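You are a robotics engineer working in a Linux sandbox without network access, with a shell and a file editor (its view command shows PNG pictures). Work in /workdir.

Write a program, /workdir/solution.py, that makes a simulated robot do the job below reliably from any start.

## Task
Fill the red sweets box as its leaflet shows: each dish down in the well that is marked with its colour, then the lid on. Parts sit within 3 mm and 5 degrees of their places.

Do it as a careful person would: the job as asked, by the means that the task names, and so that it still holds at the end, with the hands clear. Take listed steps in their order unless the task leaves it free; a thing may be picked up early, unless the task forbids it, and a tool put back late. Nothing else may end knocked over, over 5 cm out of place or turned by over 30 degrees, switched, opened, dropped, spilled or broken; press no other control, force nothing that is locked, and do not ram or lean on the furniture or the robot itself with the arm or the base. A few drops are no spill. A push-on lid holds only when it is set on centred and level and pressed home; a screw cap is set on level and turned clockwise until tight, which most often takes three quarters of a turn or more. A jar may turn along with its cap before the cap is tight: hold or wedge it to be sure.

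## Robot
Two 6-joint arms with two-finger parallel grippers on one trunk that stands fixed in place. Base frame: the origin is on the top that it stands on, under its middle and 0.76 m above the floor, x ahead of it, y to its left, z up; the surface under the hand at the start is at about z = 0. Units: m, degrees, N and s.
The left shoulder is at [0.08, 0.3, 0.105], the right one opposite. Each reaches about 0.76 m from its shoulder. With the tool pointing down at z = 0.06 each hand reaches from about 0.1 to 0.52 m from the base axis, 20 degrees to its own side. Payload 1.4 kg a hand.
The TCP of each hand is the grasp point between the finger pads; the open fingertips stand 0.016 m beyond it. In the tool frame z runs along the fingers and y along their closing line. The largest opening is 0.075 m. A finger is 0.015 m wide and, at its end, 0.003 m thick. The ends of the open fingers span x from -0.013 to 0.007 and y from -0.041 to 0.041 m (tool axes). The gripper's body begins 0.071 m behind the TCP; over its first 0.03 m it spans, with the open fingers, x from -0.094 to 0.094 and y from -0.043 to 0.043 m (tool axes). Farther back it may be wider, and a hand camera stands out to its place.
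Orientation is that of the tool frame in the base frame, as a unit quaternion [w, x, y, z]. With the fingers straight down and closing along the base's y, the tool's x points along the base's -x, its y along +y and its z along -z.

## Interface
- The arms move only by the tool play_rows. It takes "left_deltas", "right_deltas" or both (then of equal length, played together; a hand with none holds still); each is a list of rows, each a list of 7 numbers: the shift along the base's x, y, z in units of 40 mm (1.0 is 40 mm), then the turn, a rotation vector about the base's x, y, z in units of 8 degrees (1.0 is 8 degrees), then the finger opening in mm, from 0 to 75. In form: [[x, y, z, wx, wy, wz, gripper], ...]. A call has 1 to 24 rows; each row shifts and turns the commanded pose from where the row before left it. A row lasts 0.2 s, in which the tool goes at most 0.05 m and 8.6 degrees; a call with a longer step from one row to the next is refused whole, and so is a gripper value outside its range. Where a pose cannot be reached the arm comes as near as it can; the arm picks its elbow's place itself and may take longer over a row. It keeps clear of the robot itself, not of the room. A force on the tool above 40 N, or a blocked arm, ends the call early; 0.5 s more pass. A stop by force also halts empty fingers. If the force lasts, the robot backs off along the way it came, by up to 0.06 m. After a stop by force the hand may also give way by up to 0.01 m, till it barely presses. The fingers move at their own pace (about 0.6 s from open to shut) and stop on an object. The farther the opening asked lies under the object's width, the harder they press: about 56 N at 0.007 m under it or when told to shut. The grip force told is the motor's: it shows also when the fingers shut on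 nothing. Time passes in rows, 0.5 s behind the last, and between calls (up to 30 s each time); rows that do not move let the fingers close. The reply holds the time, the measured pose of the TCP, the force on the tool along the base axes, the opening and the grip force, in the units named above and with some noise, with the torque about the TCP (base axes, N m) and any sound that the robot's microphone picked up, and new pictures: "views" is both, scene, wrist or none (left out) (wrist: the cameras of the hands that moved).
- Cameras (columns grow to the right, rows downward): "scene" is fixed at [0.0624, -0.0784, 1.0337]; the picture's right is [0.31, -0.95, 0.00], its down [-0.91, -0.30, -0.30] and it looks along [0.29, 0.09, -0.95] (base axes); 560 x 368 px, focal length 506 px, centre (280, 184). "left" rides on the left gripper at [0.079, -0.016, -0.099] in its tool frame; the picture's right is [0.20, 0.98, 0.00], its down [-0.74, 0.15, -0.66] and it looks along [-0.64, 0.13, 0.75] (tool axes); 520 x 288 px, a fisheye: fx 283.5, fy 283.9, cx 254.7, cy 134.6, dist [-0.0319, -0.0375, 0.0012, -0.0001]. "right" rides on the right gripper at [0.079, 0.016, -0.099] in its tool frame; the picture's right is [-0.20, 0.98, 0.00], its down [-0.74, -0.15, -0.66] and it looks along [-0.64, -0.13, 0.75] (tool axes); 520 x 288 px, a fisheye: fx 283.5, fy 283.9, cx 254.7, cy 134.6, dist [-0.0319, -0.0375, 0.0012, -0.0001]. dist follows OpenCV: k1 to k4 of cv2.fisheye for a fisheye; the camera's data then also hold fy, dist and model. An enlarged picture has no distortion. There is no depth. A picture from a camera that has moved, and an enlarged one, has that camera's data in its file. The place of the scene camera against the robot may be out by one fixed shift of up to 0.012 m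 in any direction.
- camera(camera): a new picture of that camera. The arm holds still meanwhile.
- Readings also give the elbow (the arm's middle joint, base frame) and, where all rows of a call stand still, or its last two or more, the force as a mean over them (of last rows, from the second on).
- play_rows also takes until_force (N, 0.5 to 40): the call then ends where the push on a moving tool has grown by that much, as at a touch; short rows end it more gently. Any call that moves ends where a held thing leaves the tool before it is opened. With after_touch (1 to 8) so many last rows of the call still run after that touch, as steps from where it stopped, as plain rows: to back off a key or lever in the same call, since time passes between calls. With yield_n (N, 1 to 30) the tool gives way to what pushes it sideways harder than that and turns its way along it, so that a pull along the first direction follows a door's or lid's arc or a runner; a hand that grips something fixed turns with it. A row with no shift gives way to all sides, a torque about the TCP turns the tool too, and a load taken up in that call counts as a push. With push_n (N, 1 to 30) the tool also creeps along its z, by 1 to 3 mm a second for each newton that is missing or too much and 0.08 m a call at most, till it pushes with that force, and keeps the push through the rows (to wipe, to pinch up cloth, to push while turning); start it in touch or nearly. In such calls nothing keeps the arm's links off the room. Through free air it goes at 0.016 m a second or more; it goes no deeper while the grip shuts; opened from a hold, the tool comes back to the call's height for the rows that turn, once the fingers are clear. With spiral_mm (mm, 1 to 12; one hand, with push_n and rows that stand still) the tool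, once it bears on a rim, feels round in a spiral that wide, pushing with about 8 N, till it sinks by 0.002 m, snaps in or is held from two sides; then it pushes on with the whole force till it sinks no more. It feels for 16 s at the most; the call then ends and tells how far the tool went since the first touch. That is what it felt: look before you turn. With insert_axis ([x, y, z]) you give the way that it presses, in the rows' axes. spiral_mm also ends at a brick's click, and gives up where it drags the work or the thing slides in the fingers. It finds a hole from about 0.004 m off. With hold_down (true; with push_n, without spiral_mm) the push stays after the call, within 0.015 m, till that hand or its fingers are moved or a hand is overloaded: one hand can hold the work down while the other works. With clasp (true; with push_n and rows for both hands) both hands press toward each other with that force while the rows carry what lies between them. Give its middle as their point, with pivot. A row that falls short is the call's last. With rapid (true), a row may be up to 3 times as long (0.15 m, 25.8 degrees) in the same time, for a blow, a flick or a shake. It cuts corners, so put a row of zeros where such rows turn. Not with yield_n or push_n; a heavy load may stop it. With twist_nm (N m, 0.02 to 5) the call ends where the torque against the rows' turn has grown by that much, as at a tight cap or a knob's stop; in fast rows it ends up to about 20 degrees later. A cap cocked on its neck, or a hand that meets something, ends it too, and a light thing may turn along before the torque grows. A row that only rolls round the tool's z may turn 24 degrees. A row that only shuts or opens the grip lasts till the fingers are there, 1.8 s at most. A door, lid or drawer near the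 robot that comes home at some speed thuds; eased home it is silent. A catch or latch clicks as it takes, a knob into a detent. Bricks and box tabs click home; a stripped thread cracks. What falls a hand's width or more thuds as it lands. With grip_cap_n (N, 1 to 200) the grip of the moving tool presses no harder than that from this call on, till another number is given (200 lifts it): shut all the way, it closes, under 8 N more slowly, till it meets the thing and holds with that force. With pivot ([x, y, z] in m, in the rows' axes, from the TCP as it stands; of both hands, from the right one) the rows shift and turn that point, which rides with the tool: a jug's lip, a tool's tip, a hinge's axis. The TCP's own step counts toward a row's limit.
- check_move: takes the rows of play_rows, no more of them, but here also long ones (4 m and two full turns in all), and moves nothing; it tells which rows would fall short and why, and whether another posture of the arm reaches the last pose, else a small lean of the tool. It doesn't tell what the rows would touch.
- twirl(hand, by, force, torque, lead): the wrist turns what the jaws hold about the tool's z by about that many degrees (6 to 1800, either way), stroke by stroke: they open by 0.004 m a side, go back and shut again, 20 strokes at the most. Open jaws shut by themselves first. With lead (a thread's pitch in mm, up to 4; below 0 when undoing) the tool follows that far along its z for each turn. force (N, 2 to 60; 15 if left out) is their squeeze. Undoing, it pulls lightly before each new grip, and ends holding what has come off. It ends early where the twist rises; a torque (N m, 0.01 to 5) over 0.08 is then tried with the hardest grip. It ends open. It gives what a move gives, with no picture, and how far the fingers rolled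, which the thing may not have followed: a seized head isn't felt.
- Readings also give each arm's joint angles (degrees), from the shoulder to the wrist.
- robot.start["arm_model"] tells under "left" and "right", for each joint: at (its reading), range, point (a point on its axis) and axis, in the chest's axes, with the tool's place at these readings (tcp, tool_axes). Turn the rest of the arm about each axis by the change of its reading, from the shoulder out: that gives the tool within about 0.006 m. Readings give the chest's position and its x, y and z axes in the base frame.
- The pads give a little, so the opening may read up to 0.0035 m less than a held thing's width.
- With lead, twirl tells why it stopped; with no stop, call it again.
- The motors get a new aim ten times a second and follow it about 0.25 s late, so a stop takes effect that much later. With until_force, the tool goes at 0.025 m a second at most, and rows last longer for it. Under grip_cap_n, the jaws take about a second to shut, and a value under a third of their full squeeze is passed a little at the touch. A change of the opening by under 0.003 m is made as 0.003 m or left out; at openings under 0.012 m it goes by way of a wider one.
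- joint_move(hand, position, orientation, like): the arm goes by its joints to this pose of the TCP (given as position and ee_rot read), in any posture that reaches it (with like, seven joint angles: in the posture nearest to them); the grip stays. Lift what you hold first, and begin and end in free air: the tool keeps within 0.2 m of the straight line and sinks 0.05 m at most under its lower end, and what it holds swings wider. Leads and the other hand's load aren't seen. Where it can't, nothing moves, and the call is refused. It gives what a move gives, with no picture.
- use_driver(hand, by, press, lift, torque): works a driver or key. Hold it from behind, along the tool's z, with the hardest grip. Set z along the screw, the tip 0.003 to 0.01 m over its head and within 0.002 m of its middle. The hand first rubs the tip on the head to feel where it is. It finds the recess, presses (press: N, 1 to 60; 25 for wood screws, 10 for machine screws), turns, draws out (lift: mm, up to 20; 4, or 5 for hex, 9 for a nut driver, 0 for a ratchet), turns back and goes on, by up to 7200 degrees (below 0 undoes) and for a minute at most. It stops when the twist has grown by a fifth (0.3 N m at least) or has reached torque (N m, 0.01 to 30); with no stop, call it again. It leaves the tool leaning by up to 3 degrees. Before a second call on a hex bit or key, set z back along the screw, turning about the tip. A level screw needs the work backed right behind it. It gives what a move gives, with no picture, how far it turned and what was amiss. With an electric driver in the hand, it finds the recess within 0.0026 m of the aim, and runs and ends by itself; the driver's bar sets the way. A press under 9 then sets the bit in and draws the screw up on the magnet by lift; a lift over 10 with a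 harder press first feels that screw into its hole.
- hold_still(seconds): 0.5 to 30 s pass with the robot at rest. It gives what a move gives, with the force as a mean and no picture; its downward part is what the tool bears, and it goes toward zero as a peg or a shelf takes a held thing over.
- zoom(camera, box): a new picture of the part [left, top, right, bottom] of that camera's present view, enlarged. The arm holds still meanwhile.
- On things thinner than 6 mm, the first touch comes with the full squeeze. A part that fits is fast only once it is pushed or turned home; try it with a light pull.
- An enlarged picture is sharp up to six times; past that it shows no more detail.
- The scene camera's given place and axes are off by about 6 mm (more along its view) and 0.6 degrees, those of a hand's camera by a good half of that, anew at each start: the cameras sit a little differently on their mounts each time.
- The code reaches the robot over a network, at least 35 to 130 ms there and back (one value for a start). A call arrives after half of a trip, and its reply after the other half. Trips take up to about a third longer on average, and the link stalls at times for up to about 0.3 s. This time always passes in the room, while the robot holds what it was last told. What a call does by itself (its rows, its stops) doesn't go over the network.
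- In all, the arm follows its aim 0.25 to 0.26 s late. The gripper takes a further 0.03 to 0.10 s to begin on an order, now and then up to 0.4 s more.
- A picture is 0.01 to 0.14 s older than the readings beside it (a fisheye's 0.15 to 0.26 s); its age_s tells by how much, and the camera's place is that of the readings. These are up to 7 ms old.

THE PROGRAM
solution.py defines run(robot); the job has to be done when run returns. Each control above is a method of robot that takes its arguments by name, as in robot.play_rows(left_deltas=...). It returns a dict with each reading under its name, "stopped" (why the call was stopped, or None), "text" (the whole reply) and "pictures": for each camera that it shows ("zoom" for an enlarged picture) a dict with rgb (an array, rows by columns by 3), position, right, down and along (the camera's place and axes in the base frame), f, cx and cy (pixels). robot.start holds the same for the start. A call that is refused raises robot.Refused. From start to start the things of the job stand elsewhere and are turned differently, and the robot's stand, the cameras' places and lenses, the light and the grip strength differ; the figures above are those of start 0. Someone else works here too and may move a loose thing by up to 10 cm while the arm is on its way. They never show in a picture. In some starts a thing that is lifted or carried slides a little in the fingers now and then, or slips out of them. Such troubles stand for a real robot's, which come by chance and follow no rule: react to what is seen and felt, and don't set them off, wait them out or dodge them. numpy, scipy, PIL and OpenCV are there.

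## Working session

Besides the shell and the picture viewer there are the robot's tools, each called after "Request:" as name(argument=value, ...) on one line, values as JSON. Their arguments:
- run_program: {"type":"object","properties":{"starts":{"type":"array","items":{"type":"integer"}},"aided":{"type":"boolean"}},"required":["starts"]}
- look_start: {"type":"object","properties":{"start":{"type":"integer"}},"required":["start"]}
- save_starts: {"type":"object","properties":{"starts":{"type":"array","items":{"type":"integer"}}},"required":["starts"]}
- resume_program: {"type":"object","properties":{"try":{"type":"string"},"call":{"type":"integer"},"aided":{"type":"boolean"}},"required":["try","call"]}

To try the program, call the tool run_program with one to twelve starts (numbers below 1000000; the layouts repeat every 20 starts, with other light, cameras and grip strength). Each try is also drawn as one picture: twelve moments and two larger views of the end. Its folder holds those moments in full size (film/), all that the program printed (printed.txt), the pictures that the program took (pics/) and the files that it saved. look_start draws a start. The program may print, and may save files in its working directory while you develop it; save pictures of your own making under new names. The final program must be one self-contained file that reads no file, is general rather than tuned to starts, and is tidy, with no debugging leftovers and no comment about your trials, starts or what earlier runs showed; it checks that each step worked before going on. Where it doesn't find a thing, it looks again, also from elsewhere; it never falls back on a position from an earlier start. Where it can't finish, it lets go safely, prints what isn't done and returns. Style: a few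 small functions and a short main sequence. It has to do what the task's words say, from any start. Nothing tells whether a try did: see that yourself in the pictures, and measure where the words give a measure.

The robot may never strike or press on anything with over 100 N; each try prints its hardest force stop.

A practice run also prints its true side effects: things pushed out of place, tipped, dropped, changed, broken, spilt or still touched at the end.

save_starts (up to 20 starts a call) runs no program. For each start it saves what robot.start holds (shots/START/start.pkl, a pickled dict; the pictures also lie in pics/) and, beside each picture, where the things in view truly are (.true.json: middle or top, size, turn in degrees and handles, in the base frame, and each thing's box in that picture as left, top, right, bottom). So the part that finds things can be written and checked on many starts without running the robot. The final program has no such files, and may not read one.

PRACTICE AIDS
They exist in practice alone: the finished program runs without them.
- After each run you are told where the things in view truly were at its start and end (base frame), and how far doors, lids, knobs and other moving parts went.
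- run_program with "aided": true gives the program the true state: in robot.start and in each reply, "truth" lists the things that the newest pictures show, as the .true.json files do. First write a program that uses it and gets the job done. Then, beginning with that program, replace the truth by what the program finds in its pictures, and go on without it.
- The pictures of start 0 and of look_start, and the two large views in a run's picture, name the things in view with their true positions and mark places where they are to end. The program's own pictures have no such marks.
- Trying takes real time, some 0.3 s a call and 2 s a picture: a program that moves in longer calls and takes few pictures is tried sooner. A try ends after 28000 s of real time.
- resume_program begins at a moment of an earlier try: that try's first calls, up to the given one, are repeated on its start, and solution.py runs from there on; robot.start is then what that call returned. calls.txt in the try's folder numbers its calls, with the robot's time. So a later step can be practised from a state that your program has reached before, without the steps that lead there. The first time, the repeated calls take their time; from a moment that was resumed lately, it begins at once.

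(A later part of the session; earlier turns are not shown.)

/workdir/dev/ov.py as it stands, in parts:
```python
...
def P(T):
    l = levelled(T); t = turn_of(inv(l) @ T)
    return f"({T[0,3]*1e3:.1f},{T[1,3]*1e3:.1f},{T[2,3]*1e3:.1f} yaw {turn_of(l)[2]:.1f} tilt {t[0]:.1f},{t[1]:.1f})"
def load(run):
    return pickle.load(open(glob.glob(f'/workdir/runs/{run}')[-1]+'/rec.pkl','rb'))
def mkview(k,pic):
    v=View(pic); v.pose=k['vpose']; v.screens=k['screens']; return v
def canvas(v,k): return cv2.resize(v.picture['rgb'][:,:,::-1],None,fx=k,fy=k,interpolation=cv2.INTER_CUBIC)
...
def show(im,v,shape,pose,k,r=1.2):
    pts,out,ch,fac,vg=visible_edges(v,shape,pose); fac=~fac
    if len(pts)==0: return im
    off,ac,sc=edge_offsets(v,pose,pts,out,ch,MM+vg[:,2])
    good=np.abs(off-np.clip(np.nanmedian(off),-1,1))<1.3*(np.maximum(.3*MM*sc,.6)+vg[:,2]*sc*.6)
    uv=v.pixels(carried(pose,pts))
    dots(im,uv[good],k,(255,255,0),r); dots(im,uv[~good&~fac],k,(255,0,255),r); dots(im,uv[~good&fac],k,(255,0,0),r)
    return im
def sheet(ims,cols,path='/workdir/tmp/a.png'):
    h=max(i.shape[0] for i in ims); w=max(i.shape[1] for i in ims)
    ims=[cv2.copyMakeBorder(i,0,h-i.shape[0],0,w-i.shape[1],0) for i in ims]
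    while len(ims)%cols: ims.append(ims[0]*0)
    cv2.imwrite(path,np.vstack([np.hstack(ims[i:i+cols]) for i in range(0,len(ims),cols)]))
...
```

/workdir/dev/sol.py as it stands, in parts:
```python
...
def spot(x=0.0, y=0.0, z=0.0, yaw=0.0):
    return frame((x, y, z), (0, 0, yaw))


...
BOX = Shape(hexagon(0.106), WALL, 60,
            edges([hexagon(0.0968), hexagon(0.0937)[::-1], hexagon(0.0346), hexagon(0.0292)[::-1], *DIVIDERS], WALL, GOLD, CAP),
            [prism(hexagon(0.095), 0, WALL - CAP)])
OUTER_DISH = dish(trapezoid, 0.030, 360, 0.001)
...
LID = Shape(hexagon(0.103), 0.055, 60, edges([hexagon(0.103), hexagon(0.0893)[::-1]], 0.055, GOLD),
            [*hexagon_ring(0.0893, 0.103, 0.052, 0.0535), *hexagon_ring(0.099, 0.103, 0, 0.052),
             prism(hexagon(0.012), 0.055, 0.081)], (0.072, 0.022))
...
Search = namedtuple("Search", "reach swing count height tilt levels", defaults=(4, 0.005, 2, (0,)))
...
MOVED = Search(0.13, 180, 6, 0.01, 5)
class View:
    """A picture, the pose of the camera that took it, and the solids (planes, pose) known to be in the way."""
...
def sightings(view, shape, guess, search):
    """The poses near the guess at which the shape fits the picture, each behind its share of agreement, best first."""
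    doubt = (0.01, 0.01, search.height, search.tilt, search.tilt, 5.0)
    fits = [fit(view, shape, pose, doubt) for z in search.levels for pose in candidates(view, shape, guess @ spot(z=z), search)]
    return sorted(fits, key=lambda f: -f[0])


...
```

```bash
cd /workdir; cat dev/shim.py; cat dev/sum.sh; ls runs | tail -15
```

```text
# ======================= dev shim =======================
import pickle as _pk, time as _time, sys as _sys, traceback as _tb
np.set_printoptions(precision=1, suppress=True, linewidth=200)
_S = dict(n=0, log=None, truth={}, t=0, rec=[], job=None, depth=0, fits=[])
_NAMES = {'red': 'melon seed dish', 'white': 'coconut dish', 'orange': 'kumquat dish', 'green': 'winter melon dish', 'yellow': 'ginger dish',
          'brown': 'tamarind dish', 'pink': 'lotus seed dish', 'lid': 'sweets box lid', 'box': 'sweets box base'}
def _L(*a):
    print('  ' * _S['depth'] + f"[{_S['n']} {_S['t']:.0f}s]", *a, file=_S['log'], flush=True)
def _P(T):
    if T is None: return 'None'
    l = levelled(T); t = turn_of(inv(l) @ T)
    return f"({T[0,3]*1e3:.1f},{T[1,3]*1e3:.1f},{T[2,3]*1e3:.1f} yaw {turn_of(l)[2]:.1f} tilt {t[0]:.1f},{t[1]:.1f})"
class _Robot:
    def __init__(s, r): s._r = r; s.start = r.start; s.Refused = r.Refused; _S['rec'].append(('start', {}, r.start))
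    def __getattr__(s, name):
        def call(**k):
            r = getattr(s._r, name)(**k); _S['n'] += 1; _S['t'] = r.get('time_s', _S['t'])
            _S['rec'].append((name, k, r))
            for t in (r.get('truth') or []): _S['truth'][t['name']] = t
            if name == 'play_rows':
                h = 'left' if 'left_deltas' in k else 'right'; rows = np.array(k[h + '_deltas'])
                extra = [l for l in r['text'].split('\n') if not any(l.startswith(p) for p in ('left_', 'right_', 'time_s', 'chest', 'left joints', 'right joints', 'truth'))]
                _L(h, len(rows), 'rows d', rows[:, :3].sum(0) * 40, rows[:, 3:6].sum(0) * 8, '->', np.array(r[h + '_position']) * 1e3, 'F', r[h + '_force'], 'gap', r[h + '_opening'],
                   {a: b for a, b in k.items() if a not in (h + '_deltas', 'views')} or '', r['stopped'] or '', *[x[:150] for x in extra])
            if name == 'check_move' and 'short' in r['text']: _L('check', r['text'][:130])
            return r
        return call
def _wrap(name, show):
    f = globals()[name]
    def g(*a, **k):
        if show(a, None, True) is not None: _L('>', name, show(a, None, True))
        _S['depth'] += 1
        try: r = f(*a, **k)
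        except Setback as e: _L('! SETBACK', name, e); raise
        finally: _S['depth'] -= 1
        if show(a, r, False) is not None: _L('<', name, show(a, r, False))
        return r
    globals()[name] = g
_fit0 = fit
def fit(view, shape, pose, *a, **k):
    r = _fit0(view, shape, pose, *a, **k); _S['fits'].append(r[0]); return r
_sight0 = sight
def sight(view, part, *a, **k):
    _S['fits'] = []; before = part.pose
    ok = _sight0(view, part, *a, **k)
    t = _S['truth'].get(_NAMES[part.name]); job = _S['job']
    rel = ''
    p = _S.get('part')
    if part is job.box and p is not None and p.seat is not None and norm((p.pose - part.pose)[:2, 3]) < .12:
        tp = _S['truth'].get(_NAMES[p.name])
        rel = 'REL ' + _P(inv(part.pose @ p.seat) @ p.pose) + (f" {tp['centre']} t{tp['tilt']}" if tp else '')
    _S['last'] = (view, part)
    _L('sight', part.name, ok, _P(part.pose), 'shares', ' '.join(f'{s:.2f}' for s in _S['fits']), rel, (t['centre'], t['yaw'] + 90, t['tilt']) if t else '')
    _S['rec'].append(('sight', dict(n=_S['n'], name=part.name, ok=ok, before=before, pose=part.pose, shape=tuple(part.shape), vpose=view.pose, screens=list(view.screens)), view.picture))
    return ok
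def _way(w):
    if w is None: return 'None'
    return f"{w.hand.name} direct={w.direct} grasp yaw {turn_of(levelled(w.grasp @ inv(DOWN)))[2]:.0f} lean {np.degrees(np.arcsin(w.grasp[2,0])):.0f} goal {_P(w.goal)}"
_wrap('plan', lambda a, r, pre: None if pre else _way(r))
_wrap('survey', lambda a, r, pre: _S.__setitem__('sv', _S['n']) if pre else None if _S.get('sv') == _S['n'] else ' '.join(f'{p.name}{_P(None if p.lost else p.pose)}' for p in a[0].loose()))
_wrap('study_box', lambda a, r, pre: a[1].name if pre else (r, np.degrees(a[1].skew), round(float(a[1].sag) * 1e3, 1), a[1].camera[:3, 3] * 1e3, a[0].scene_shift * 1e3, [int(turn_of(d.seat)[2].round()) if d.seat is not None else None for d in a[0].dishes]))
_wrap('bring', lambda a, r, pre: _S.__setitem__('part', a[1]) or a[1].name if pre else (a[1].name, _P(a[1].rest if a[1].rest is None else inv(a[1].seat) @ a[1].rest)))
for _n in ('pick_up', 'lower_into_box', 'set_down', 'steer', 'check_seat'):
    _wrap(_n, lambda a, r, pre: '' if pre else None)
_wrap('watch_load', lambda a, r, pre: None if pre or a[1].looks != 1 else 'reset ' + _P(a[2].pose))
_wrap('find_again', lambda a, r, pre: '' if pre else (_P(a[2].pose), _S['truth'].get(_NAMES[a[2].name])))
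_is0 = is_it
def is_it(view, part, share, pose):
    ok = _is0(view, part, share, pose)
    if share == 1 and type(share) is int and part.name in COLOURS:
        _L('is_it', part.name, ok, 'rim %.2f %.2f' % rim_agreement(view, part.shape, pose), view.colour(patch(pose @ spot(z=part.shape.height - 0.003), 0.015)).astype(float).round(2).tolist())
    return ok
_look0 = Hand.look
def _look(self):
    v = _look0(self); _S['rec'].append(('sight', dict(n=_S['n'], name='look', ok=False, before=None, pose=None, shape=None, vpose=v.pose, screens=list(v.screens)), v.picture)); return v
Hand.look = _look
_init0 = Job.__init__
def _init(self, robot): _init0(self, robot); _S['job'] = self
Job.__init__ = _init
_run0 = run
def run(robot):
    _S['log'] = open('log.txt', 'w'); t0 = _time.process_time()
    try: _run0(_Robot(robot))
    except Exception: _L(_tb.format_exc()); print(_tb.format_exc()[-600:])
    finally:
        _L('cpu', _time.process_time() - t0); print('calls', _S['n'], 'cpu', int(_time.process_time() - t0))
        _pk.dump(_S['rec'], open('rec.pkl', 'wb'))
#!/bin/bash
# short account of runs
for r in /workdir/runs/$1*; do echo "== $(basename $r): reach $(grep -c 'out of reach' $r/log.txt) checks $(grep -c '] check ' $r/log.txt) descents $(grep -c "until_force': 10" $r/log.txt) resets $(grep -c 'watch_load reset' $r/log.txt) picks $(grep -c '> pick_up' $r/log.txt)"; grep -E "SETBACK bring|find_again|Error" $r/log.txt | grep -v "> find" | sed 's/^ *//' | cut -c1-${2:-130} | head -12; done
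023_start143
023_start144
023_start156
024_start200
024_start202
024_start203
024_start204
024_start205
024_start207
024_start211
024_start213
024_start216
024_start217
024_start218
024_start219
```

```bash
cd /workdir; cat runs/024_start202/printed.txt | head -30; grep -v check_move runs/024_start202/log.txt | sed -n 1,20p | cut -c1-220; grep -n "green" runs/024_start202/log.txt | cut -c1-200 | head -80
```

```text
orange: it slipped out of the fingers
green: the fingers do not get round it
green: no hand reaches it
The box is filled and closed.
calls 473 cpu 54
  [3 5s] left 20 rows d [-279.   152.2   19. ] [-0.1  0.3 69.9] -> [120.2 451.5 140.5] F [0.9, 0.5, 0.7] gap 0.075  
  [4 9s] right 20 rows d [-278.4 -151.8    9.3] [  0.1   0.2 -69.7] -> [ 120.1 -450.8  140.5] F [0.6, -1.3, -0.2] gap 0.075  
[13 9s] < survey box(358.3,-2.1,0.0 yaw 0.4 tilt 0.0,0.0) red(417.0,202.8,0.0 yaw 0.6 tilt 0.0,0.0) white(263.8,202.1,0.0 yaw 7.6 tilt 0.0,0.0) orange(163.3,43.4,0.0 yaw 175.8 tilt 0.0,0.0) green(157.7,225.9,0.0 yaw 6.8 
[13 9s] > bring red
  [13 9s] > study_box right
    [14 27s] right 24 rows d [156.9 338.7  -0.5] [-2.4 -7.2 99.1] -> [ 277.5 -112.2  139.8] F [-1.5, -1.6, -0.6] gap 0.075  
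    [15 28s] right 4 rows d [24.8 53.5  0. ] [ 0.8 -1.1 15.7] -> [302.9 -58.4 139.7] F [-1.5, -1.4, -1.2] gap 0.075  
    [16 28s] sight box True (352.1,2.6,5.3 yaw -5.7 tilt 2.3,2.2) shares 0.53 0.97 0.97 0.51 0.98  
    [17 31s] right 13 rows d [ 76.1 -21.    4.9] [ 3.1 -0.5 60.6] -> [378.8 -79.4 144.5] F [-1.2, -0.9, -0.7] gap 0.075  
    [18 31s] sight box True (357.9,-5.8,-2.8 yaw -5.8 tilt -1.6,0.2) shares 0.99  
  [18 31s] < study_box (None, array([-2. , -0.8,  0. ]), -3.7, array([ 80.7,  15.6, -98.1]), array([0., 0., 0.]), [60, 0, 180, 120, -60, -120, 0])
  [18 31s] > study_box left
    [19 37s] right 24 rows d [-205.8 -385.6   -0.8] [  -4.5    8.6 -160.5] -> [ 172.1 -465.5  142.3] F [-1.1, 1.6, -0.8] gap 0.075  
    [20 38s] right 4 rows d [-53.  15.   0.] [  0.9   0.4 -14.6] -> [ 119.8 -450.5  143.1] F [1.4, -0.7, 0.9] gap 0.075  
    [21 44s] left 24 rows d [ 157.4 -342.6   -0.5] [  2.6  -7.1 -99.4] -> [276.9 107.8 139.1] F [-1.1, 1.2, -1.2] gap 0.075  
    [22 45s] left 4 rows d [ 24.9 -54.1   0. ] [ -0.8  -1.1 -15.7] -> [302.4  53.4 138.9] F [-0.7, 1.0, -0.4] gap 0.075  
    [23 45s] sight box True (349.2,-14.1,9.9 yaw -2.9 tilt -2.2,-0.4) shares 0.35 0.99 0.99 0.99 0.99  
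  [23 45s] < study_box (None, array([1.4, 1.8, 0. ]), -7.1, array([ 77.5, -16.3, -96.7]), array([0., 0., 0.]), [60, 0, 180, 120, -60, -120, 0])
  [24 45s] < plan left direct=True grasp yaw -90 lean -10 goal (32.2,55.7,12.0 yaw 60.0 tilt 0.0,0.0)
  [25 49s] left 15 rows d [104.5 174.8 -34.3] [ -1.   -2.2 -44.6] -> [407.  229.8 105.7] F [0.2, -0.1, 0.0] gap 0.07  
3:[13 9s] < survey box(358.3,-2.1,0.0 yaw 0.4 tilt 0.0,0.0) red(417.0,202.8,0.0 yaw 0.6 tilt 0.0,0.0) white(263.8,202.1,0.0 yaw 7.6 tilt 0.0,0.0) orange(163.3,43.4,0.0 yaw 175.8 tilt 0.0,0.0) green(15
175:[125 151s] > bring green
188:  [138 169s] sight green True (152.8,237.7,4.4 yaw 0.8 tilt 0.9,2.5) shares 0.24 0.83 0.71 0.83 0.57  
195:  [145 187s] sight green True (145.8,222.0,-2.7 yaw 3.6 tilt -0.2,1.4) shares 0.34 0.99 0.99 0.66 0.34  
196:  [145 187s] is_it green True rim 0.98 1.00 [-0.31, 0.57, -0.02]
199:      [146 187s] sight green True (147.1,220.7,-2.5 yaw 3.6 tilt -0.3,1.2) shares 1.00  
201:      [148 189s] sight green True (148.0,220.0,-2.6 yaw 3.7 tilt -0.1,1.1) shares 0.95  
205:[149 191s] > bring green
241:  [185 209s] sight green True (149.8,265.3,-2.0 yaw 1.4 tilt 0.9,1.6) shares 0.63 0.83 0.84 0.74 0.60  
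330:[280 219s] < survey box(348.9,-6.9,6.2 yaw -5.9 tilt 1.8,-1.2) green(147.9,219.2,0.0 yaw 6.7 tilt 0.0,0.0) yellow(471.3,330.9,0.0 yaw 19.2 tilt 0.0,0.0) brown(247.4,344.7,0.0 yaw -27.2 tilt 0.0,0.
331:[280 219s] > bring green
363:  [312 241s] sight green True (149.9,232.6,5.6 yaw 1.6 tilt -0.5,2.6) shares 0.50 0.82 0.77 0.84 0.72  
364:  [312 241s] is_it green False rim 0.41 0.76 [-0.34, 0.43, -0.32]
373:  [320 260s] sight green True (148.4,222.7,-0.7 yaw 3.9 tilt 0.7,-0.8) shares 0.61 1.00 0.69 0.83 0.36  
376:      [321 260s] sight green True (149.6,220.8,-1.4 yaw 3.7 tilt -0.0,-0.2) shares 1.00  
378:      [323 263s] sight green True (151.0,219.3,-1.7 yaw 3.6 tilt -0.4,-0.1) shares 0.98  
380:      [325 264s] sight green True (150.6,219.2,-1.3 yaw 3.4 tilt -0.4,0.2) shares 0.98  
384:      [329 268s] sight green True (149.9,217.6,69.0 yaw 3.5 tilt -1.0,0.7) shares 0.97  
388:      [331 273s] sight green True (323.1,49.9,71.5 yaw 113.6 tilt -2.0,-0.2) shares 0.88 0.88 0.88 0.88 0.88 0.88 0.88 0.79 0.88 0.62 0.62  
392:        [333 275s] sight green True (318.0,50.3,69.1 yaw 117.5 tilt -0.7,-0.6) shares 0.88 0.87 0.88 0.88 0.89 0.88 0.88 0.88 0.88 0.61 0.62  
395:        [335 277s] sight green True (316.3,49.0,49.9 yaw 118.1 tilt -0.3,0.2) shares 0.93 0.93 0.93 0.93 0.93 0.93 0.93 0.93 0.94 0.61 0.63  
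398:        [336 277s] sight green True (316.3,49.0,49.9 yaw 118.2 tilt -0.2,0.2) shares 0.93  
409:    [345 285s] sight green True (317.6,48.4,15.1 yaw 117.6 tilt 0.1,0.4) shares 1.00  
411:[345 285s] < bring ('green', '(0.4,-1.1,0.0 yaw 0.0 tilt 0.0,0.0)')
```

```bash
cd /workdir; sed -n 175,385p runs/024_start202/log.txt | grep -v "\] check " | cut -c1-260; sed -n 175,385p runs/024_start202/log.txt | grep "\] check " | cut -c1-170 | awk '{$1="";$2="";print}' | sed 's/[0-9.]\+/N/g' | sort | uniq -c | sort -rn | head
```

```text
[125 151s] > bring green
    [126 157s] right 24 rows d [ -61.3 -405.5   45.3] [  -1.     0.4 -124.1] -> [ 222.2 -411.2  145.8] F [-1.5, -0.2, -1.0] gap 0.0655  
    [127 159s] right 7 rows d [-102.8  -38.5    0. ] [  0.1  -0.3 -30. ] -> [ 120.4 -450.8  145.7] F [0.4, -0.6, 1.2] gap 0.0655  
  [135 159s] < plan right direct=False grasp yaw 90 lean -30 goal (210.0,150.0,0.0 yaw 0.0 tilt 0.0,0.0)
  [136 165s] right 24 rows d [ 37.6 324.8 -17. ] [-6.9 -9.6 77.8] -> [ 157.5 -126.1  129.1] F [0.3, 1.3, 0.9] gap 0.0703  
  [137 169s] right 19 rows d [ -3.6 290.  -43. ] [14.  -8.6 88.1] -> [155.2 163.9  87.4] F [0.4, 0.0, 0.3] gap 0.0703  
  [138 169s] sight green True (152.8,237.7,4.4 yaw 0.8 tilt 0.9,2.5) shares 0.24 0.83 0.71 0.83 0.57  
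    [139 175s] right 24 rows d [  58.4 -339.3   56.3] [ -13.7   12.4 -108.6] -> [ 213.1 -174.7  142.5] F [-1.1, -0.1, -0.8] gap 0.0703  
    [140 179s] right 18 rows d [ -93.6 -274.6    0. ] [  6.8   5.8 -56.9] -> [ 120.5 -450.4  141.5] F [-0.5, 1.4, 0.2] gap 0.0703  
  [142 179s] < plan left direct=True grasp yaw -90 lean 10 goal (-32.1,55.7,12.0 yaw 120.0 tilt 0.0,0.0)
  [143 185s] left 24 rows d [ 115.4 -244.9  -15.2] [   0.8    8.1 -152.5] -> [236.2 203.4 131.7] F [0.7, -0.4, 0.0] gap 0.07  
  [144 187s] left 5 rows d [-81.2  34.8 -18. ] [ 0.5  0.1 -7.3] -> [155.8 239.7 115.3] F [1.0, -0.4, 1.2] gap 0.07  
  [145 187s] sight green True (145.8,222.0,-2.7 yaw 3.6 tilt -0.2,1.4) shares 0.34 0.99 0.99 0.66 0.34  
  [145 187s] is_it green True rim 0.98 1.00 [-0.31, 0.57, -0.02]
  [145 187s] > pick_up 
    [145 187s] > steer 
      [146 187s] sight green True (147.1,220.7,-2.5 yaw 3.6 tilt -0.3,1.2) shares 1.00  
      [147 189s] left 2 rows d [ -8.3 -16.3 -48.2] [-1.  -2.1  3.2] -> [147.  224.3  67.3] F [-0.2, -0.4, 0.7] gap 0.07 {'until_force': 15} 
      [148 189s] sight green True (148.0,220.0,-2.6 yaw 3.7 tilt -0.1,1.1) shares 0.95  
    [149 191s] left 2 rows d [  1.4  -1.6 -30.2] [-0.2 -0.2 -0.1] -> [148.  222.5  49. ] F [-0.7, 0.3, 0.2] gap 0.07 {'until_force': 12}  left hand out of reach, approached as far as the arm can: row 2 (row 2: the arm would meet the robot's body; short by 0.01
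    [149 191s] ! SETBACK pick_up the fingers do not get round it
  [149 191s] ! SETBACK bring the fingers do not get round it
[149 191s] > bring green
    [157 197s] left 24 rows d [ 14.8 249.1  98.1] [ -3.3  -5.7 127.7] -> [161.6 471.  145.6] F [0.3, 0.6, 0.8] gap 0.07  
    [158 198s] left 6 rows d [-42.8 -21.6   0. ] [ 0.8 -1.4 28.4] -> [119.6 450.9 146.4] F [0.2, 0.4, 0.3] gap 0.07  
  [182 198s] < plan right direct=False grasp yaw 105 lean -30 goal (210.0,150.0,0.0 yaw 0.0 tilt 0.0,0.0)
  [183 205s] right 24 rows d [ 32.6 327.4 -12.8] [ -6.  -10.8  88.7] -> [ 152.1 -122.9  129.8] F [-0.8, -1.0, -1.0] gap 0.0703  
  [184 209s] right 18 rows d [ 13.2 290.6 -45.5] [14.8 -6.2 88.5] -> [165.1 168.   84. ] F [-0.3, 1.3, 0.2] gap 0.0703  
  [185 209s] sight green True (149.8,265.3,-2.0 yaw 1.4 tilt 0.9,1.6) shares 0.63 0.83 0.84 0.74 0.60  
    [186 215s] right 24 rows d [  49.8 -344.9   59.7] [ -15.4   10.6 -116.4] -> [ 215.9 -177.   142.2] F [-1.0, -0.8, -1.5] gap 0.0703  
    [187 219s] right 18 rows d [ -94.9 -273.1    0. ] [  6.4   6.2 -61. ] -> [ 120.8 -450.9  142.9] F [0.4, -0.2, 1.2] gap 0.0703  
    [271 219s] ! SETBACK plan no hand reaches it
  [271 219s] ! SETBACK bring no hand reaches it
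[280 219s] < survey box(348.9,-6.9,6.2 yaw -5.9 tilt 1.8,-1.2) green(147.9,219.2,0.0 yaw 6.7 tilt 0.0,0.0) yellow(471.3,330.9,0.0 yaw 19.2 tilt 0.0,0.0) brown(247.4,344.7,0.0 yaw -27.2 tilt 0.0,0.0) pink(467.1,-172.8,0.0 yaw 10.5 tilt 0.0,0.0) lid(310.4,-319.2
[280 219s] > bring green
  [309 219s] < plan right direct=False grasp yaw 105 lean -30 goal (210.0,150.0,0.0 yaw 0.0 tilt 0.0,0.0)
  [310 236s] right 24 rows d [ 33.5 327.3 -14.2] [ -5.6 -10.8  90.4] -> [ 152.3 -122.6  129. ] F [-0.2, 0.7, 0.3] gap 0.0703  
  [311 241s] right 18 rows d [ 14.2 291.3 -43. ] [15.  -5.5 90.2] -> [167.6 168.2  86.6] F [0.4, 1.3, 0.8] gap 0.0703  
  [312 241s] sight green True (149.9,232.6,5.6 yaw 1.6 tilt -0.5,2.6) shares 0.50 0.82 0.77 0.84 0.72  
  [312 241s] is_it green False rim 0.41 0.76 [-0.34, 0.43, -0.32]
  [312 241s] > find_again 
    [313 244s] right 10 rows d [-37.7 -53.9  57.1] [-20.6  -2.3 -30.3] -> [131.3 114.8 143.4] F [0.6, -1.3, -1.1] gap 0.075  
  [314 244s] < find_again ('(156.7,231.1,12.6 yaw 0.6 tilt 3.4,0.2)', None)
    [315 250s] right 24 rows d [ 107.3 -337.1    0.3] [  -4.8    4.9 -102.8] -> [ 238.4 -222.9  142.8] F [0.8, -0.3, 0.5] gap 0.075  
    [316 253s] right 16 rows d [-118.6 -227.7    0. ] [  2.7   0.6 -47.7] -> [ 119.4 -450.6  143.8] F [0.1, -1.3, 0.3] gap 0.075  
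  [317 253s] < plan left direct=True grasp yaw -90 lean -0 goal (-32.1,55.7,12.0 yaw 120.0 tilt 0.0,0.0)
  [318 259s] left 24 rows d [ 112.1 -252.6  -14.3] [   1.6    2.5 -151.4] -> [231.  197.5 130.9] F [-0.2, -0.1, -0.2] gap 0.07  
  [319 260s] left 4 rows d [-74.8  34.9 -10.2] [ 0.2 -0.1 -7.2] -> [157.4 231.2 120.9] F [1.4, 0.2, 1.0] gap 0.07  
  [320 260s] sight green True (148.4,222.7,-0.7 yaw 3.9 tilt 0.7,-0.8) shares 0.61 1.00 0.69 0.83 0.36  
  [320 260s] > pick_up 
    [320 260s] > steer 
      [321 260s] sight green True (149.6,220.8,-1.4 yaw 3.7 tilt -0.0,-0.2) shares 1.00  
      [322 263s] left 2 rows d [ -8.1  -6.4 -53.2] [-3.5 -0.4  2.4] -> [149.3 226.   68.3] F [0.3, -0.5, 1.2] gap 0.07 {'until_force': 15} 
      [323 263s] sight green True (151.0,219.3,-1.7 yaw 3.6 tilt -0.4,-0.1) shares 0.98  
      [324 264s] left 1 rows d [ 1.4 -2.5 -0.9] [-0.2  0.1 -0. ] -> [150.3 224.   67.4] F [0.2, 1.9, 0.0] gap 0.07  
      [325 264s] sight green True (150.6,219.2,-1.3 yaw 3.4 tilt -0.4,0.2) shares 0.98  
    [326 266s] left 1 rows d [  0.1  -0.6 -29.6] [-0.3  0.  -0.1] -> [150.2 223.2  43.3] F [1.0, -0.3, 0.6] gap 0.07 {'until_force': 12}  left hand out of reach, approached as far as the arm can: row 1 (row 1: the arm would meet the robot's body; short by 0.00
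    [327 267s] left 3 rows d [0. 0. 0.] [0. 0. 0.] -> [149.7 223.6  42.8] F [0.5, -0.5, -0.2] gap 0.0552  
    [328 268s] left 3 rows d [ 0.  -0.  71.3] [-0.  0.  0.] -> [149.8 222.3 113. ] F [0.1, 0.1, -1.9] gap 0.0552  
      [329 268s] sight green True (149.9,217.6,69.0 yaw 3.5 tilt -1.0,0.7) shares 0.97  
    [329 268s] < watch_load reset (149.9,217.6,69.0 yaw 3.5 tilt -1.0,0.7)
     83   check left hand would fall short: row N, N, N (row N: the arm would meet the robot's body; short by N m and N degrees; no clear po
     41   check left hand would fall short: row N, N (row N: the arm would meet the robot's body; short by N m and N degrees; no clear postu
     10   check left hand would fall short: row N, N, N (row N: the arm would meet the robot's body; short by N m and N degrees; no clear pos
      7   check left hand would fall short: row N, N (row N: the arm would meet the robot's body; short by N m and N degrees; no clear postur
      2   check right hand would fall short: row N, N, N, N (row N: the arm would meet the other arm; short by N m and N degrees; no clea
      2   check right hand would fall short: row N, N (row N: the arm would meet the robot's body; short by N m and N degrees; no clear p
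      2   check right hand would fall short: row N, N (row N: the arm would meet the other arm; short by N m and N degrees; no clear post
      2   check right hand would fall short: row N (row N: the arm would meet the robot's body; short by N m and N degrees; no clear postu
      1   check left hand would fall short: row N (row N: the arm would meet the robot's body; short by N m and N degrees; no clear posture
```

```bash
cd /workdir; cat dev/ov.py; python3 dev/ov.py 024_start202 1.5 138 185 312 314
```

```text
import sys,pickle,glob
sys.path.insert(0,'/workdir/dev')
from sol import *
import sol
np.set_printoptions(precision=1,suppress=True,linewidth=200)
def P(T):
    l = levelled(T); t = turn_of(inv(l) @ T)
    return f"({T[0,3]*1e3:.1f},{T[1,3]*1e3:.1f},{T[2,3]*1e3:.1f} yaw {turn_of(l)[2]:.1f} tilt {t[0]:.1f},{t[1]:.1f})"
def load(run):
    return pickle.load(open(glob.glob(f'/workdir/runs/{run}')[-1]+'/rec.pkl','rb'))
def mkview(k,pic):
    v=View(pic); v.pose=k['vpose']; v.screens=k['screens']; return v
def canvas(v,k): return cv2.resize(v.picture['rgb'][:,:,::-1],None,fx=k,fy=k,interpolation=cv2.INTER_CUBIC)
def dots(im,uv,k,col,r=1):
    for p in (uv+.5)*k-.5: cv2.circle(im,tuple(np.round(p*16).astype(int).tolist()),int(r*16),col,-1,cv2.LINE_AA,4)
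def show(im,v,shape,pose,k,r=1.2):
    pts,out,ch,fac,vg=visible_edges(v,shape,pose); fac=~fac
    if len(pts)==0: return im
    off,ac,sc=edge_offsets(v,pose,pts,out,ch,MM+vg[:,2])
    good=np.abs(off-np.clip(np.nanmedian(off),-1,1))<1.3*(np.maximum(.3*MM*sc,.6)+vg[:,2]*sc*.6)
    uv=v.pixels(carried(pose,pts))
    dots(im,uv[good],k,(255,255,0),r); dots(im,uv[~good&~fac],k,(255,0,255),r); dots(im,uv[~good&fac],k,(255,0,0),r)
    return im
def sheet(ims,cols,path='/workdir/tmp/a.png'):
    h=max(i.shape[0] for i in ims); w=max(i.shape[1] for i in ims)
    ims=[cv2.copyMakeBorder(i,0,h-i.shape[0],0,w-i.shape[1],0) for i in ims]
    while len(ims)%cols: ims.append(ims[0]*0)
    cv2.imwrite(path,np.vstack([np.hstack(ims[i:i+cols]) for i in range(0,len(ims),cols)]))
if __name__=='__main__':
    rec=load(sys.argv[1]); k=float(sys.argv[2]); ims=[]
    for n in map(int,sys.argv[3:]):
        im=None
        for name,a,pic in rec:
            if name=='sight' and a['n']==n:
                v=mkview(a,pic)
                if im is None: im=canvas(v,k)
                if a['shape']: show(im,v,Shape(*a['shape']),a['pose'],k,1.2 if k>1.4 else .8)
        if im is None:
            r=[r for name,a,r in rec if name!='sight'][n]; im=canvas(View(list(r['pictures'].values())[0]),k)
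        cv2.putText(im,str(n),(5,20),0,.7,(0,255,255),2); ims.append(im)
    sheet(ims,max(1,int(1600/(520*k))))
```

View /workdir/tmp/a.png

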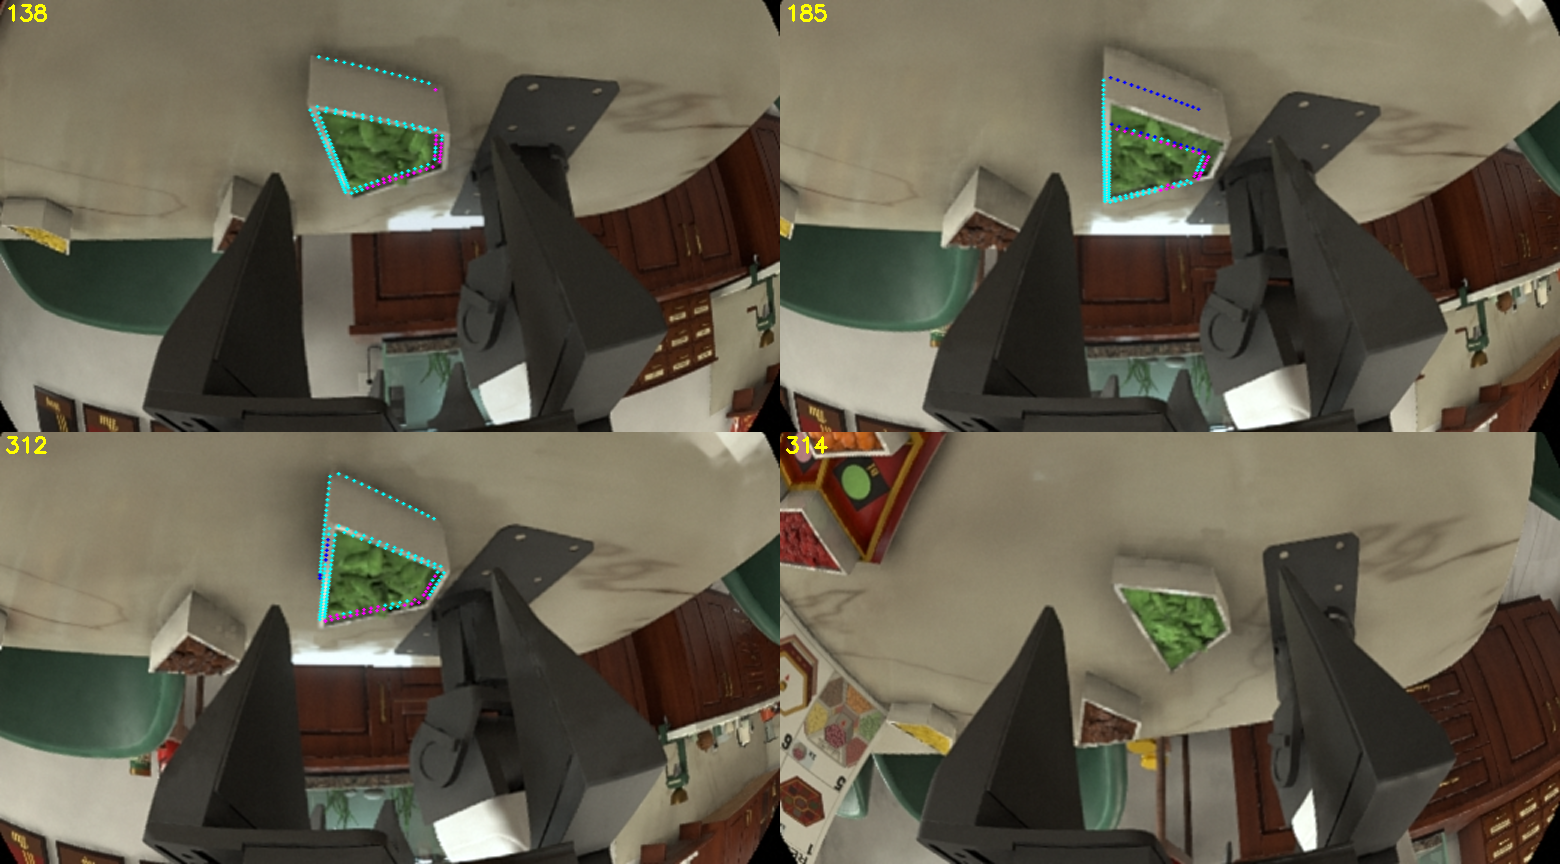

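```bash
cd /workdir; cat > dev/t30.py <<'E'
import sys; sys.path.insert(0,'/workdir/dev')
from ov import *
import time
rec=load('024_start202')
for name,a,pic in rec:
    if name=='sight' and a['name']=='green' and a['n'] in (138,185,312,145,320):
        v=mkview(a,pic)
        for s in (Search(0.045,15),Search(0.045,15,4,0.01),Search(0.045,15,3,levels=(0,0.01,-0.01)),Search(0.045,15,3,0.008,3,levels=(0,0.012,-0.012))):
            t=time.time(); r=sightings(v,OUTER_DISH,a['before'],s)[0]; print(a['n'],'%.2f'%r[0],P(r[1]),'%.2f'%(time.time()-t))
E
python3 dev/t30.py; grep -n -A22 "> bring lid" runs/024_start216/log.txt | cut -c1-230 | head -60
```

```text
138 0.83 (152.8,237.7,4.4 yaw 0.8 tilt 0.9,2.5) 0.10
138 0.84 (151.6,235.2,10.7 yaw 0.5 tilt 0.1,0.6) 0.10
138 0.95 (151.0,231.2,11.1 yaw 1.5 tilt 3.2,1.8) 0.24
138 0.95 (151.0,231.3,11.1 yaw 1.5 tilt 3.3,1.9) 0.24
145 0.99 (145.8,222.0,-2.7 yaw 3.6 tilt -0.2,1.4) 0.10
145 0.99 (145.8,221.9,-2.9 yaw 3.6 tilt -0.3,1.5) 0.10
145 0.99 (145.8,222.0,-2.7 yaw 3.6 tilt -0.2,1.4) 0.23
145 0.99 (145.9,221.9,-2.9 yaw 3.6 tilt -0.3,1.2) 0.24
185 0.84 (149.8,265.3,-2.0 yaw 1.4 tilt 0.9,1.6) 0.10
185 0.83 (150.1,252.9,-4.1 yaw 1.3 tilt 3.3,1.5) 0.10
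185 0.99 (151.3,228.7,11.0 yaw 1.4 tilt 2.2,2.0) 0.25
185 0.99 (151.3,228.6,11.1 yaw 1.4 tilt 2.2,2.0) 0.26
312 0.84 (149.9,232.6,5.6 yaw 1.6 tilt -0.5,2.6) 0.10
312 0.83 (147.9,255.4,-7.6 yaw 1.2 tilt 2.3,1.4) 0.10
312 0.97 (151.0,227.3,11.6 yaw 1.3 tilt 1.7,2.3) 0.25
312 0.98 (150.9,227.5,11.5 yaw 1.3 tilt 1.8,2.3) 0.24
320 1.00 (148.4,222.7,-0.7 yaw 3.9 tilt 0.7,-0.8) 0.09
320 1.00 (148.3,222.5,-1.1 yaw 3.8 tilt 0.4,-0.6) 0.09
320 1.00 (148.4,222.7,-0.7 yaw 3.9 tilt 0.7,-0.8) 0.21
320 1.00 (148.3,222.3,-1.2 yaw 3.8 tilt 0.2,-0.4) 0.21
409:[296 366s] > bring lid
410-    [297 372s] right 24 rows d [-113.3 -401.5   33.2] [  1.    8.4 -81.7] -> [ 234.5 -393.4  146.3] F [0.3, -0.2, 0.6] gap 0.0655  
411-    [298 374s] right 8 rows d [-115.6  -59.2    0. ] [  1.    2.1 -21.2] -> [ 118.1 -453.6  145.7] F [1.1, -1.0, 0.8] gap 0.0655  
412-  [299 374s] < plan left direct=True grasp yaw -45 lean -10 goal (0.0,0.0,12.0 yaw 0.0 tilt 0.0,0.0)
413-  [300 379s] left 24 rows d [ 136.7 -347.   -14.9] [  1.5  -7.  -98.5] -> [257.4 104.1 130.1] F [-0.9, 1.2, -1.4] gap 0.0703  
414-  [301 381s] left 4 rows d [ 21.6 -54.8  20.5] [ -0.8  -1.5 -15.6] -> [280.   50.3 149.6] F [-0.9, -0.1, -0.7] gap 0.0703  
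415-  [302 381s] sight lid False (303.2,28.3,0.0 yaw 0.5 tilt 0.0,0.0) shares 0.29 0.37 0.30 0.45 0.40  
416-  [302 381s] > find_again 
417-    [303 383s] left 5 rows d [-30.1  37.6  23.1] [-0.  -0.4 -4. ] -> [250.9  88.4 171.9] F [0.5, -0.8, 1.3] gap 0.075  
418-    [305 389s] left 11 rows d [-26.  -76.5   0.8] [ 0.4  2.4 60.1] -> [225.1  11.3 173.2] F [1.0, 0.5, 0.6] gap 0.075  
419-    [307 396s] left 19 rows d [103.1  93.   -0.5] [  -0.6   -5.4 -119.6] -> [325.7 103.6 171.1] F [1.5, -1.1, 0.8] gap 0.075  
420-    [309 404s] left 24 rows d [ -76.9 -129.6    1.6] [ -1.8  10.3 159.5] -> [250.2 -25.9 174. ] F [-1.5, 1.0, -1.6] gap 0.075  
421-    [310 405s] left 1 rows d [ 0. -0.  0.] [-0. -0. -0.] -> [250.1 -26.3 174.5] F [-0.9, 1.2, 0.2] gap 0.075  
422-    [312 414s] left 24 rows d [88.8 80.7 -1.8] [   4.5   -9.5 -156.9] -> [337.1  55.3 171. ] F [0.7, -1.1, 1.5] gap 0.075  
423-    [313 416s] left 7 rows d [24.2 22.   0. ] [ -1.4  -3.7 -42.7] -> [361.9  76.2 172.1] F [-1.2, 0.2, -1.0] gap 0.075  
424-    [314 416s] ! SETBACK find_again it is not where it was
425-  [314 416s] ! SETBACK bring it is not where it was
426-  [315 424s] left 24 rows d [-116.5  298.7  -29.4] [  1.4   7.9 159.9] -> [246.  376.2 141.5] F [-0.4, 0.2, -0.7] gap 0.075  
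427-  [316 427s] left 10 rows d [-125.4   75.1    0. ] [-2.9  0.5 58.1] -> [116.7 454.6 144.1] F [0.3, 0.1, 0.9] gap 0.075  
428-  [326 434s] left 18 rows d [ 243.3 -114.6    8.6] [  0.1  -0.3 -70. ] -> [363.2 338.3 153.4] F [-1.0, 0.3, 0.1] gap 0.075  
429-  [327 439s] right 18 rows d [241.9 113.6   9.7] [-0.4  0.1 69.9] -> [ 361.4 -338.   155.7] F [-1.3, 0.9, -0.1] gap 0.0655  
430-  [337 446s] right 18 rows d [-241.4 -112.   -10.3] [  0.7   0.  -69.9] -> [ 119.8 -450.   142.5] F [-0.3, 0.5, 1.0] gap 0.0655  
431-  [338 451s] left 21 rows d [-220.7 -263.2  -10.7] [ -5.2  -7.4 -69.6] -> [140.3  74.4 140.9] F [-1.0, 0.5, -1.0] gap 0.075  
--
448:[367 498s] > bring lid
449-  [368 498s] < plan right direct=True grasp yaw -15 lean -10 goal (0.0,0.0,12.0 yaw 60.0 tilt 0.0,0.0)
450-  [369 501s] right 9 rows d [ 55.8 -80.3   7.1] [  1.    0.1 -37.8] -> [ 291.3 -285.   152.6] F [-0.6, -0.4, -0.7] gap 0.07  
451-  [370 501s] sight lid True (315.5,-299.9,-0.6 yaw 5.7 tilt -0.9,0.5) shares 0.28 1.00 0.63 0.66 0.37  
452-  [370 501s] > pick_up 
453-    [370 501s] > steer 
454-      [371 501s] sight lid True (315.2,-300.2,-1.1 yaw 5.9 tilt -1.0,0.5) shares 1.00  
455-      [372 504s] right 2 rows d [ 19.1 -13.4 -39.1] [-0.2  0.2 -0.1] -> [ 309.4 -300.9  112. ] F [0.0, -0.1, 0.8] gap 0.07 {'until_force': 15} 
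456-      [373 504s] sight lid True (314.5,-301.9,-0.8 yaw 5.5 tilt -1.0,0.5) shares 1.00  
457-    [374 506s] right 1 rows d [  0.2   0.8 -28.2] [0.  0.2 0.1] -> [ 309.3 -298.6   83. ] F [0.9, 0.5, 1.0] gap 0.07 {'until_force': 12} 
458-    [375 507s] right 3 rows d [0. 0. 0.] [0. 0. 0.] -> [ 309.1 -298.2   82.5] F [0.8, 0.2, 0.8] gap 0.025  
459-    [376 508s] right 3 rows d [ 0.   0.  80.8] [-0.  0.  0.] -> [ 308.9 -297.8  163.4] F [-1.4, 1.0, -3.7] gap 0.025  
460-      [377 508s] sight lid True (314.3,-299.9,80.8 yaw 5.8 tilt -1.0,0.7) shares 0.99  
461-    [377 508s] < watch_load reset (314.3,-299.9,80.8 yaw 5.8 tilt -1.0,0.7)
462-  [377 508s] > lower_into_box 
463-    [378 513s] right 19 rows d [ 38.5 304.4  -0.8] [ 0.5 -0.8 57.2] -> [350.6   7.1 163. ] F [-2.6, -2.9, -3.9] gap 0.025  
464-      [379 513s] sight lid True (355.3,11.6,80.3 yaw 62.6 tilt -0.6,-0.1) shares 0.98  
465-    [379 513s] sight box True (353.4,11.4,3.0 yaw 3.1 tilt 0.4,-0.8) shares 0.90 0.90 0.90 0.90 0.90 REL (3.1,0.7,65.4 yaw 59.6 tilt -0.1,0.6) 
466-    [380 514s] right 1 rows d [-3.2 -1.7  2.5] [ 0.6 -0.2  0.5] -> [347.1   3.9 164.6] F [1.2, 1.8, -0.8] gap 0.025  
467-    [380 514s] > steer 
468-        [381 514s] sight lid True (351.4,8.8,82.0 yaw 62.9 tilt -0.2,-0.3) shares 0.99  
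469-      [381 514s] sight box True (353.9,11.2,3.1 yaw 2.8 tilt 0.5,-0.9) shares 0.93 REL (-1.3,-1.5,66.9 yaw 60.1 tilt 0.3,0.5) 
470-      [382 516s] right 2 rows d [  1.    1.4 -30.9] [ 0.4 -0.5 -0.1] -> [347.1   5.3 134. ] F [1.2, 2.1, -3.1] gap 0.025 {'until_force': 15} 
```

```bash
cd /workdir; grep -n "survey" runs/024_start216/log.txt | cut -c1-700; cat > dev/t31.py <<'E'
import sys; sys.path.insert(0,'/workdir/dev')
from ov import *
rec=[r for r in load('024_start216') if r[0]!='sight']
ims=[]
pl=[spot(x,y) for x, y in np.mgrid[0.2:0.46:2j, -0.34:0.38:4j].reshape(2, -1).T]
zs=[r for r in rec[:14] if r[0]=='zoom']
print(len(zs))
for (n,k,r),place in zip(zs,pl):
    v=View(r['pictures']['zoom']); im=canvas(v,.8)
    for sh in (LID,BOX):
        f=sightings(v,sh,place,MOVED._replace(reach=.14,count=3))
        print(k['box'],'LID' if sh is LID else 'BOX',[('%.2f'%a,P(b)) for a,b in f if a>.7])
        if sh is LID and f[0][0]>.7: show(im,v,sh,f[0][1],.8,.8)
    ims.append(im)
sheet(ims,4)
E
python3 dev/t31.py
```

```text
10:[33 52s] < survey box(360.1,-12.5,0.0 yaw -0.4 tilt 0.0,0.0) red(480.5,191.1,0.0 yaw -1.6 tilt 0.0,0.0) white(177.3,21.6,0.0 yaw 9.9 tilt 0.0,0.0) orange(374.8,215.3,0.0 yaw -1.8 tilt 0.0,0.0) green(275.0,317.3,0.0 yaw -0.3 tilt 0.0,0.0) yellow(536.0,334.2,0.0 yaw -13.0 tilt 0.0,0.0) brown(188.8,249.2,0.0 yaw 16.3 tilt 0.0,0.0) pink(474.4,-177.5,0.0 yaw 9.8 tilt 0.0,0.0) lid(303.2,28.3,0.0 yaw 0.5 tilt 0.0,0.0)
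447:[367 498s] < survey box(352.0,11.6,2.6 yaw 2.9 tilt 0.1,-0.5) lid(321.9,-289.4,0.0 yaw 5.6 tilt 0.0,0.0)
8
[199, 217, 445, 368] LID []
[199, 217, 445, 368] BOX []
[146, 165, 364, 360] LID []
[146, 165, 364, 360] BOX []
[102, 121, 299, 285] LID []
[102, 121, 299, 285] BOX []
[65, 84, 246, 224] LID []
[65, 84, 246, 224] BOX []
[288, 170, 514, 368] LID []
[288, 170, 514, 368] BOX []
[231, 125, 434, 293] LID []
[231, 125, 434, 293] BOX [('0.87', '(359.5,-13.3,2.6 yaw -0.3 tilt 0.0,0.1)')]
[183, 88, 367, 231] LID []
[183, 88, 367, 231] BOX [('0.90', '(360.1,-12.5,1.5 yaw -0.4 tilt 0.1,0.1)')]
[143, 55, 311, 179] LID []
[143, 55, 311, 179] BOX []
```

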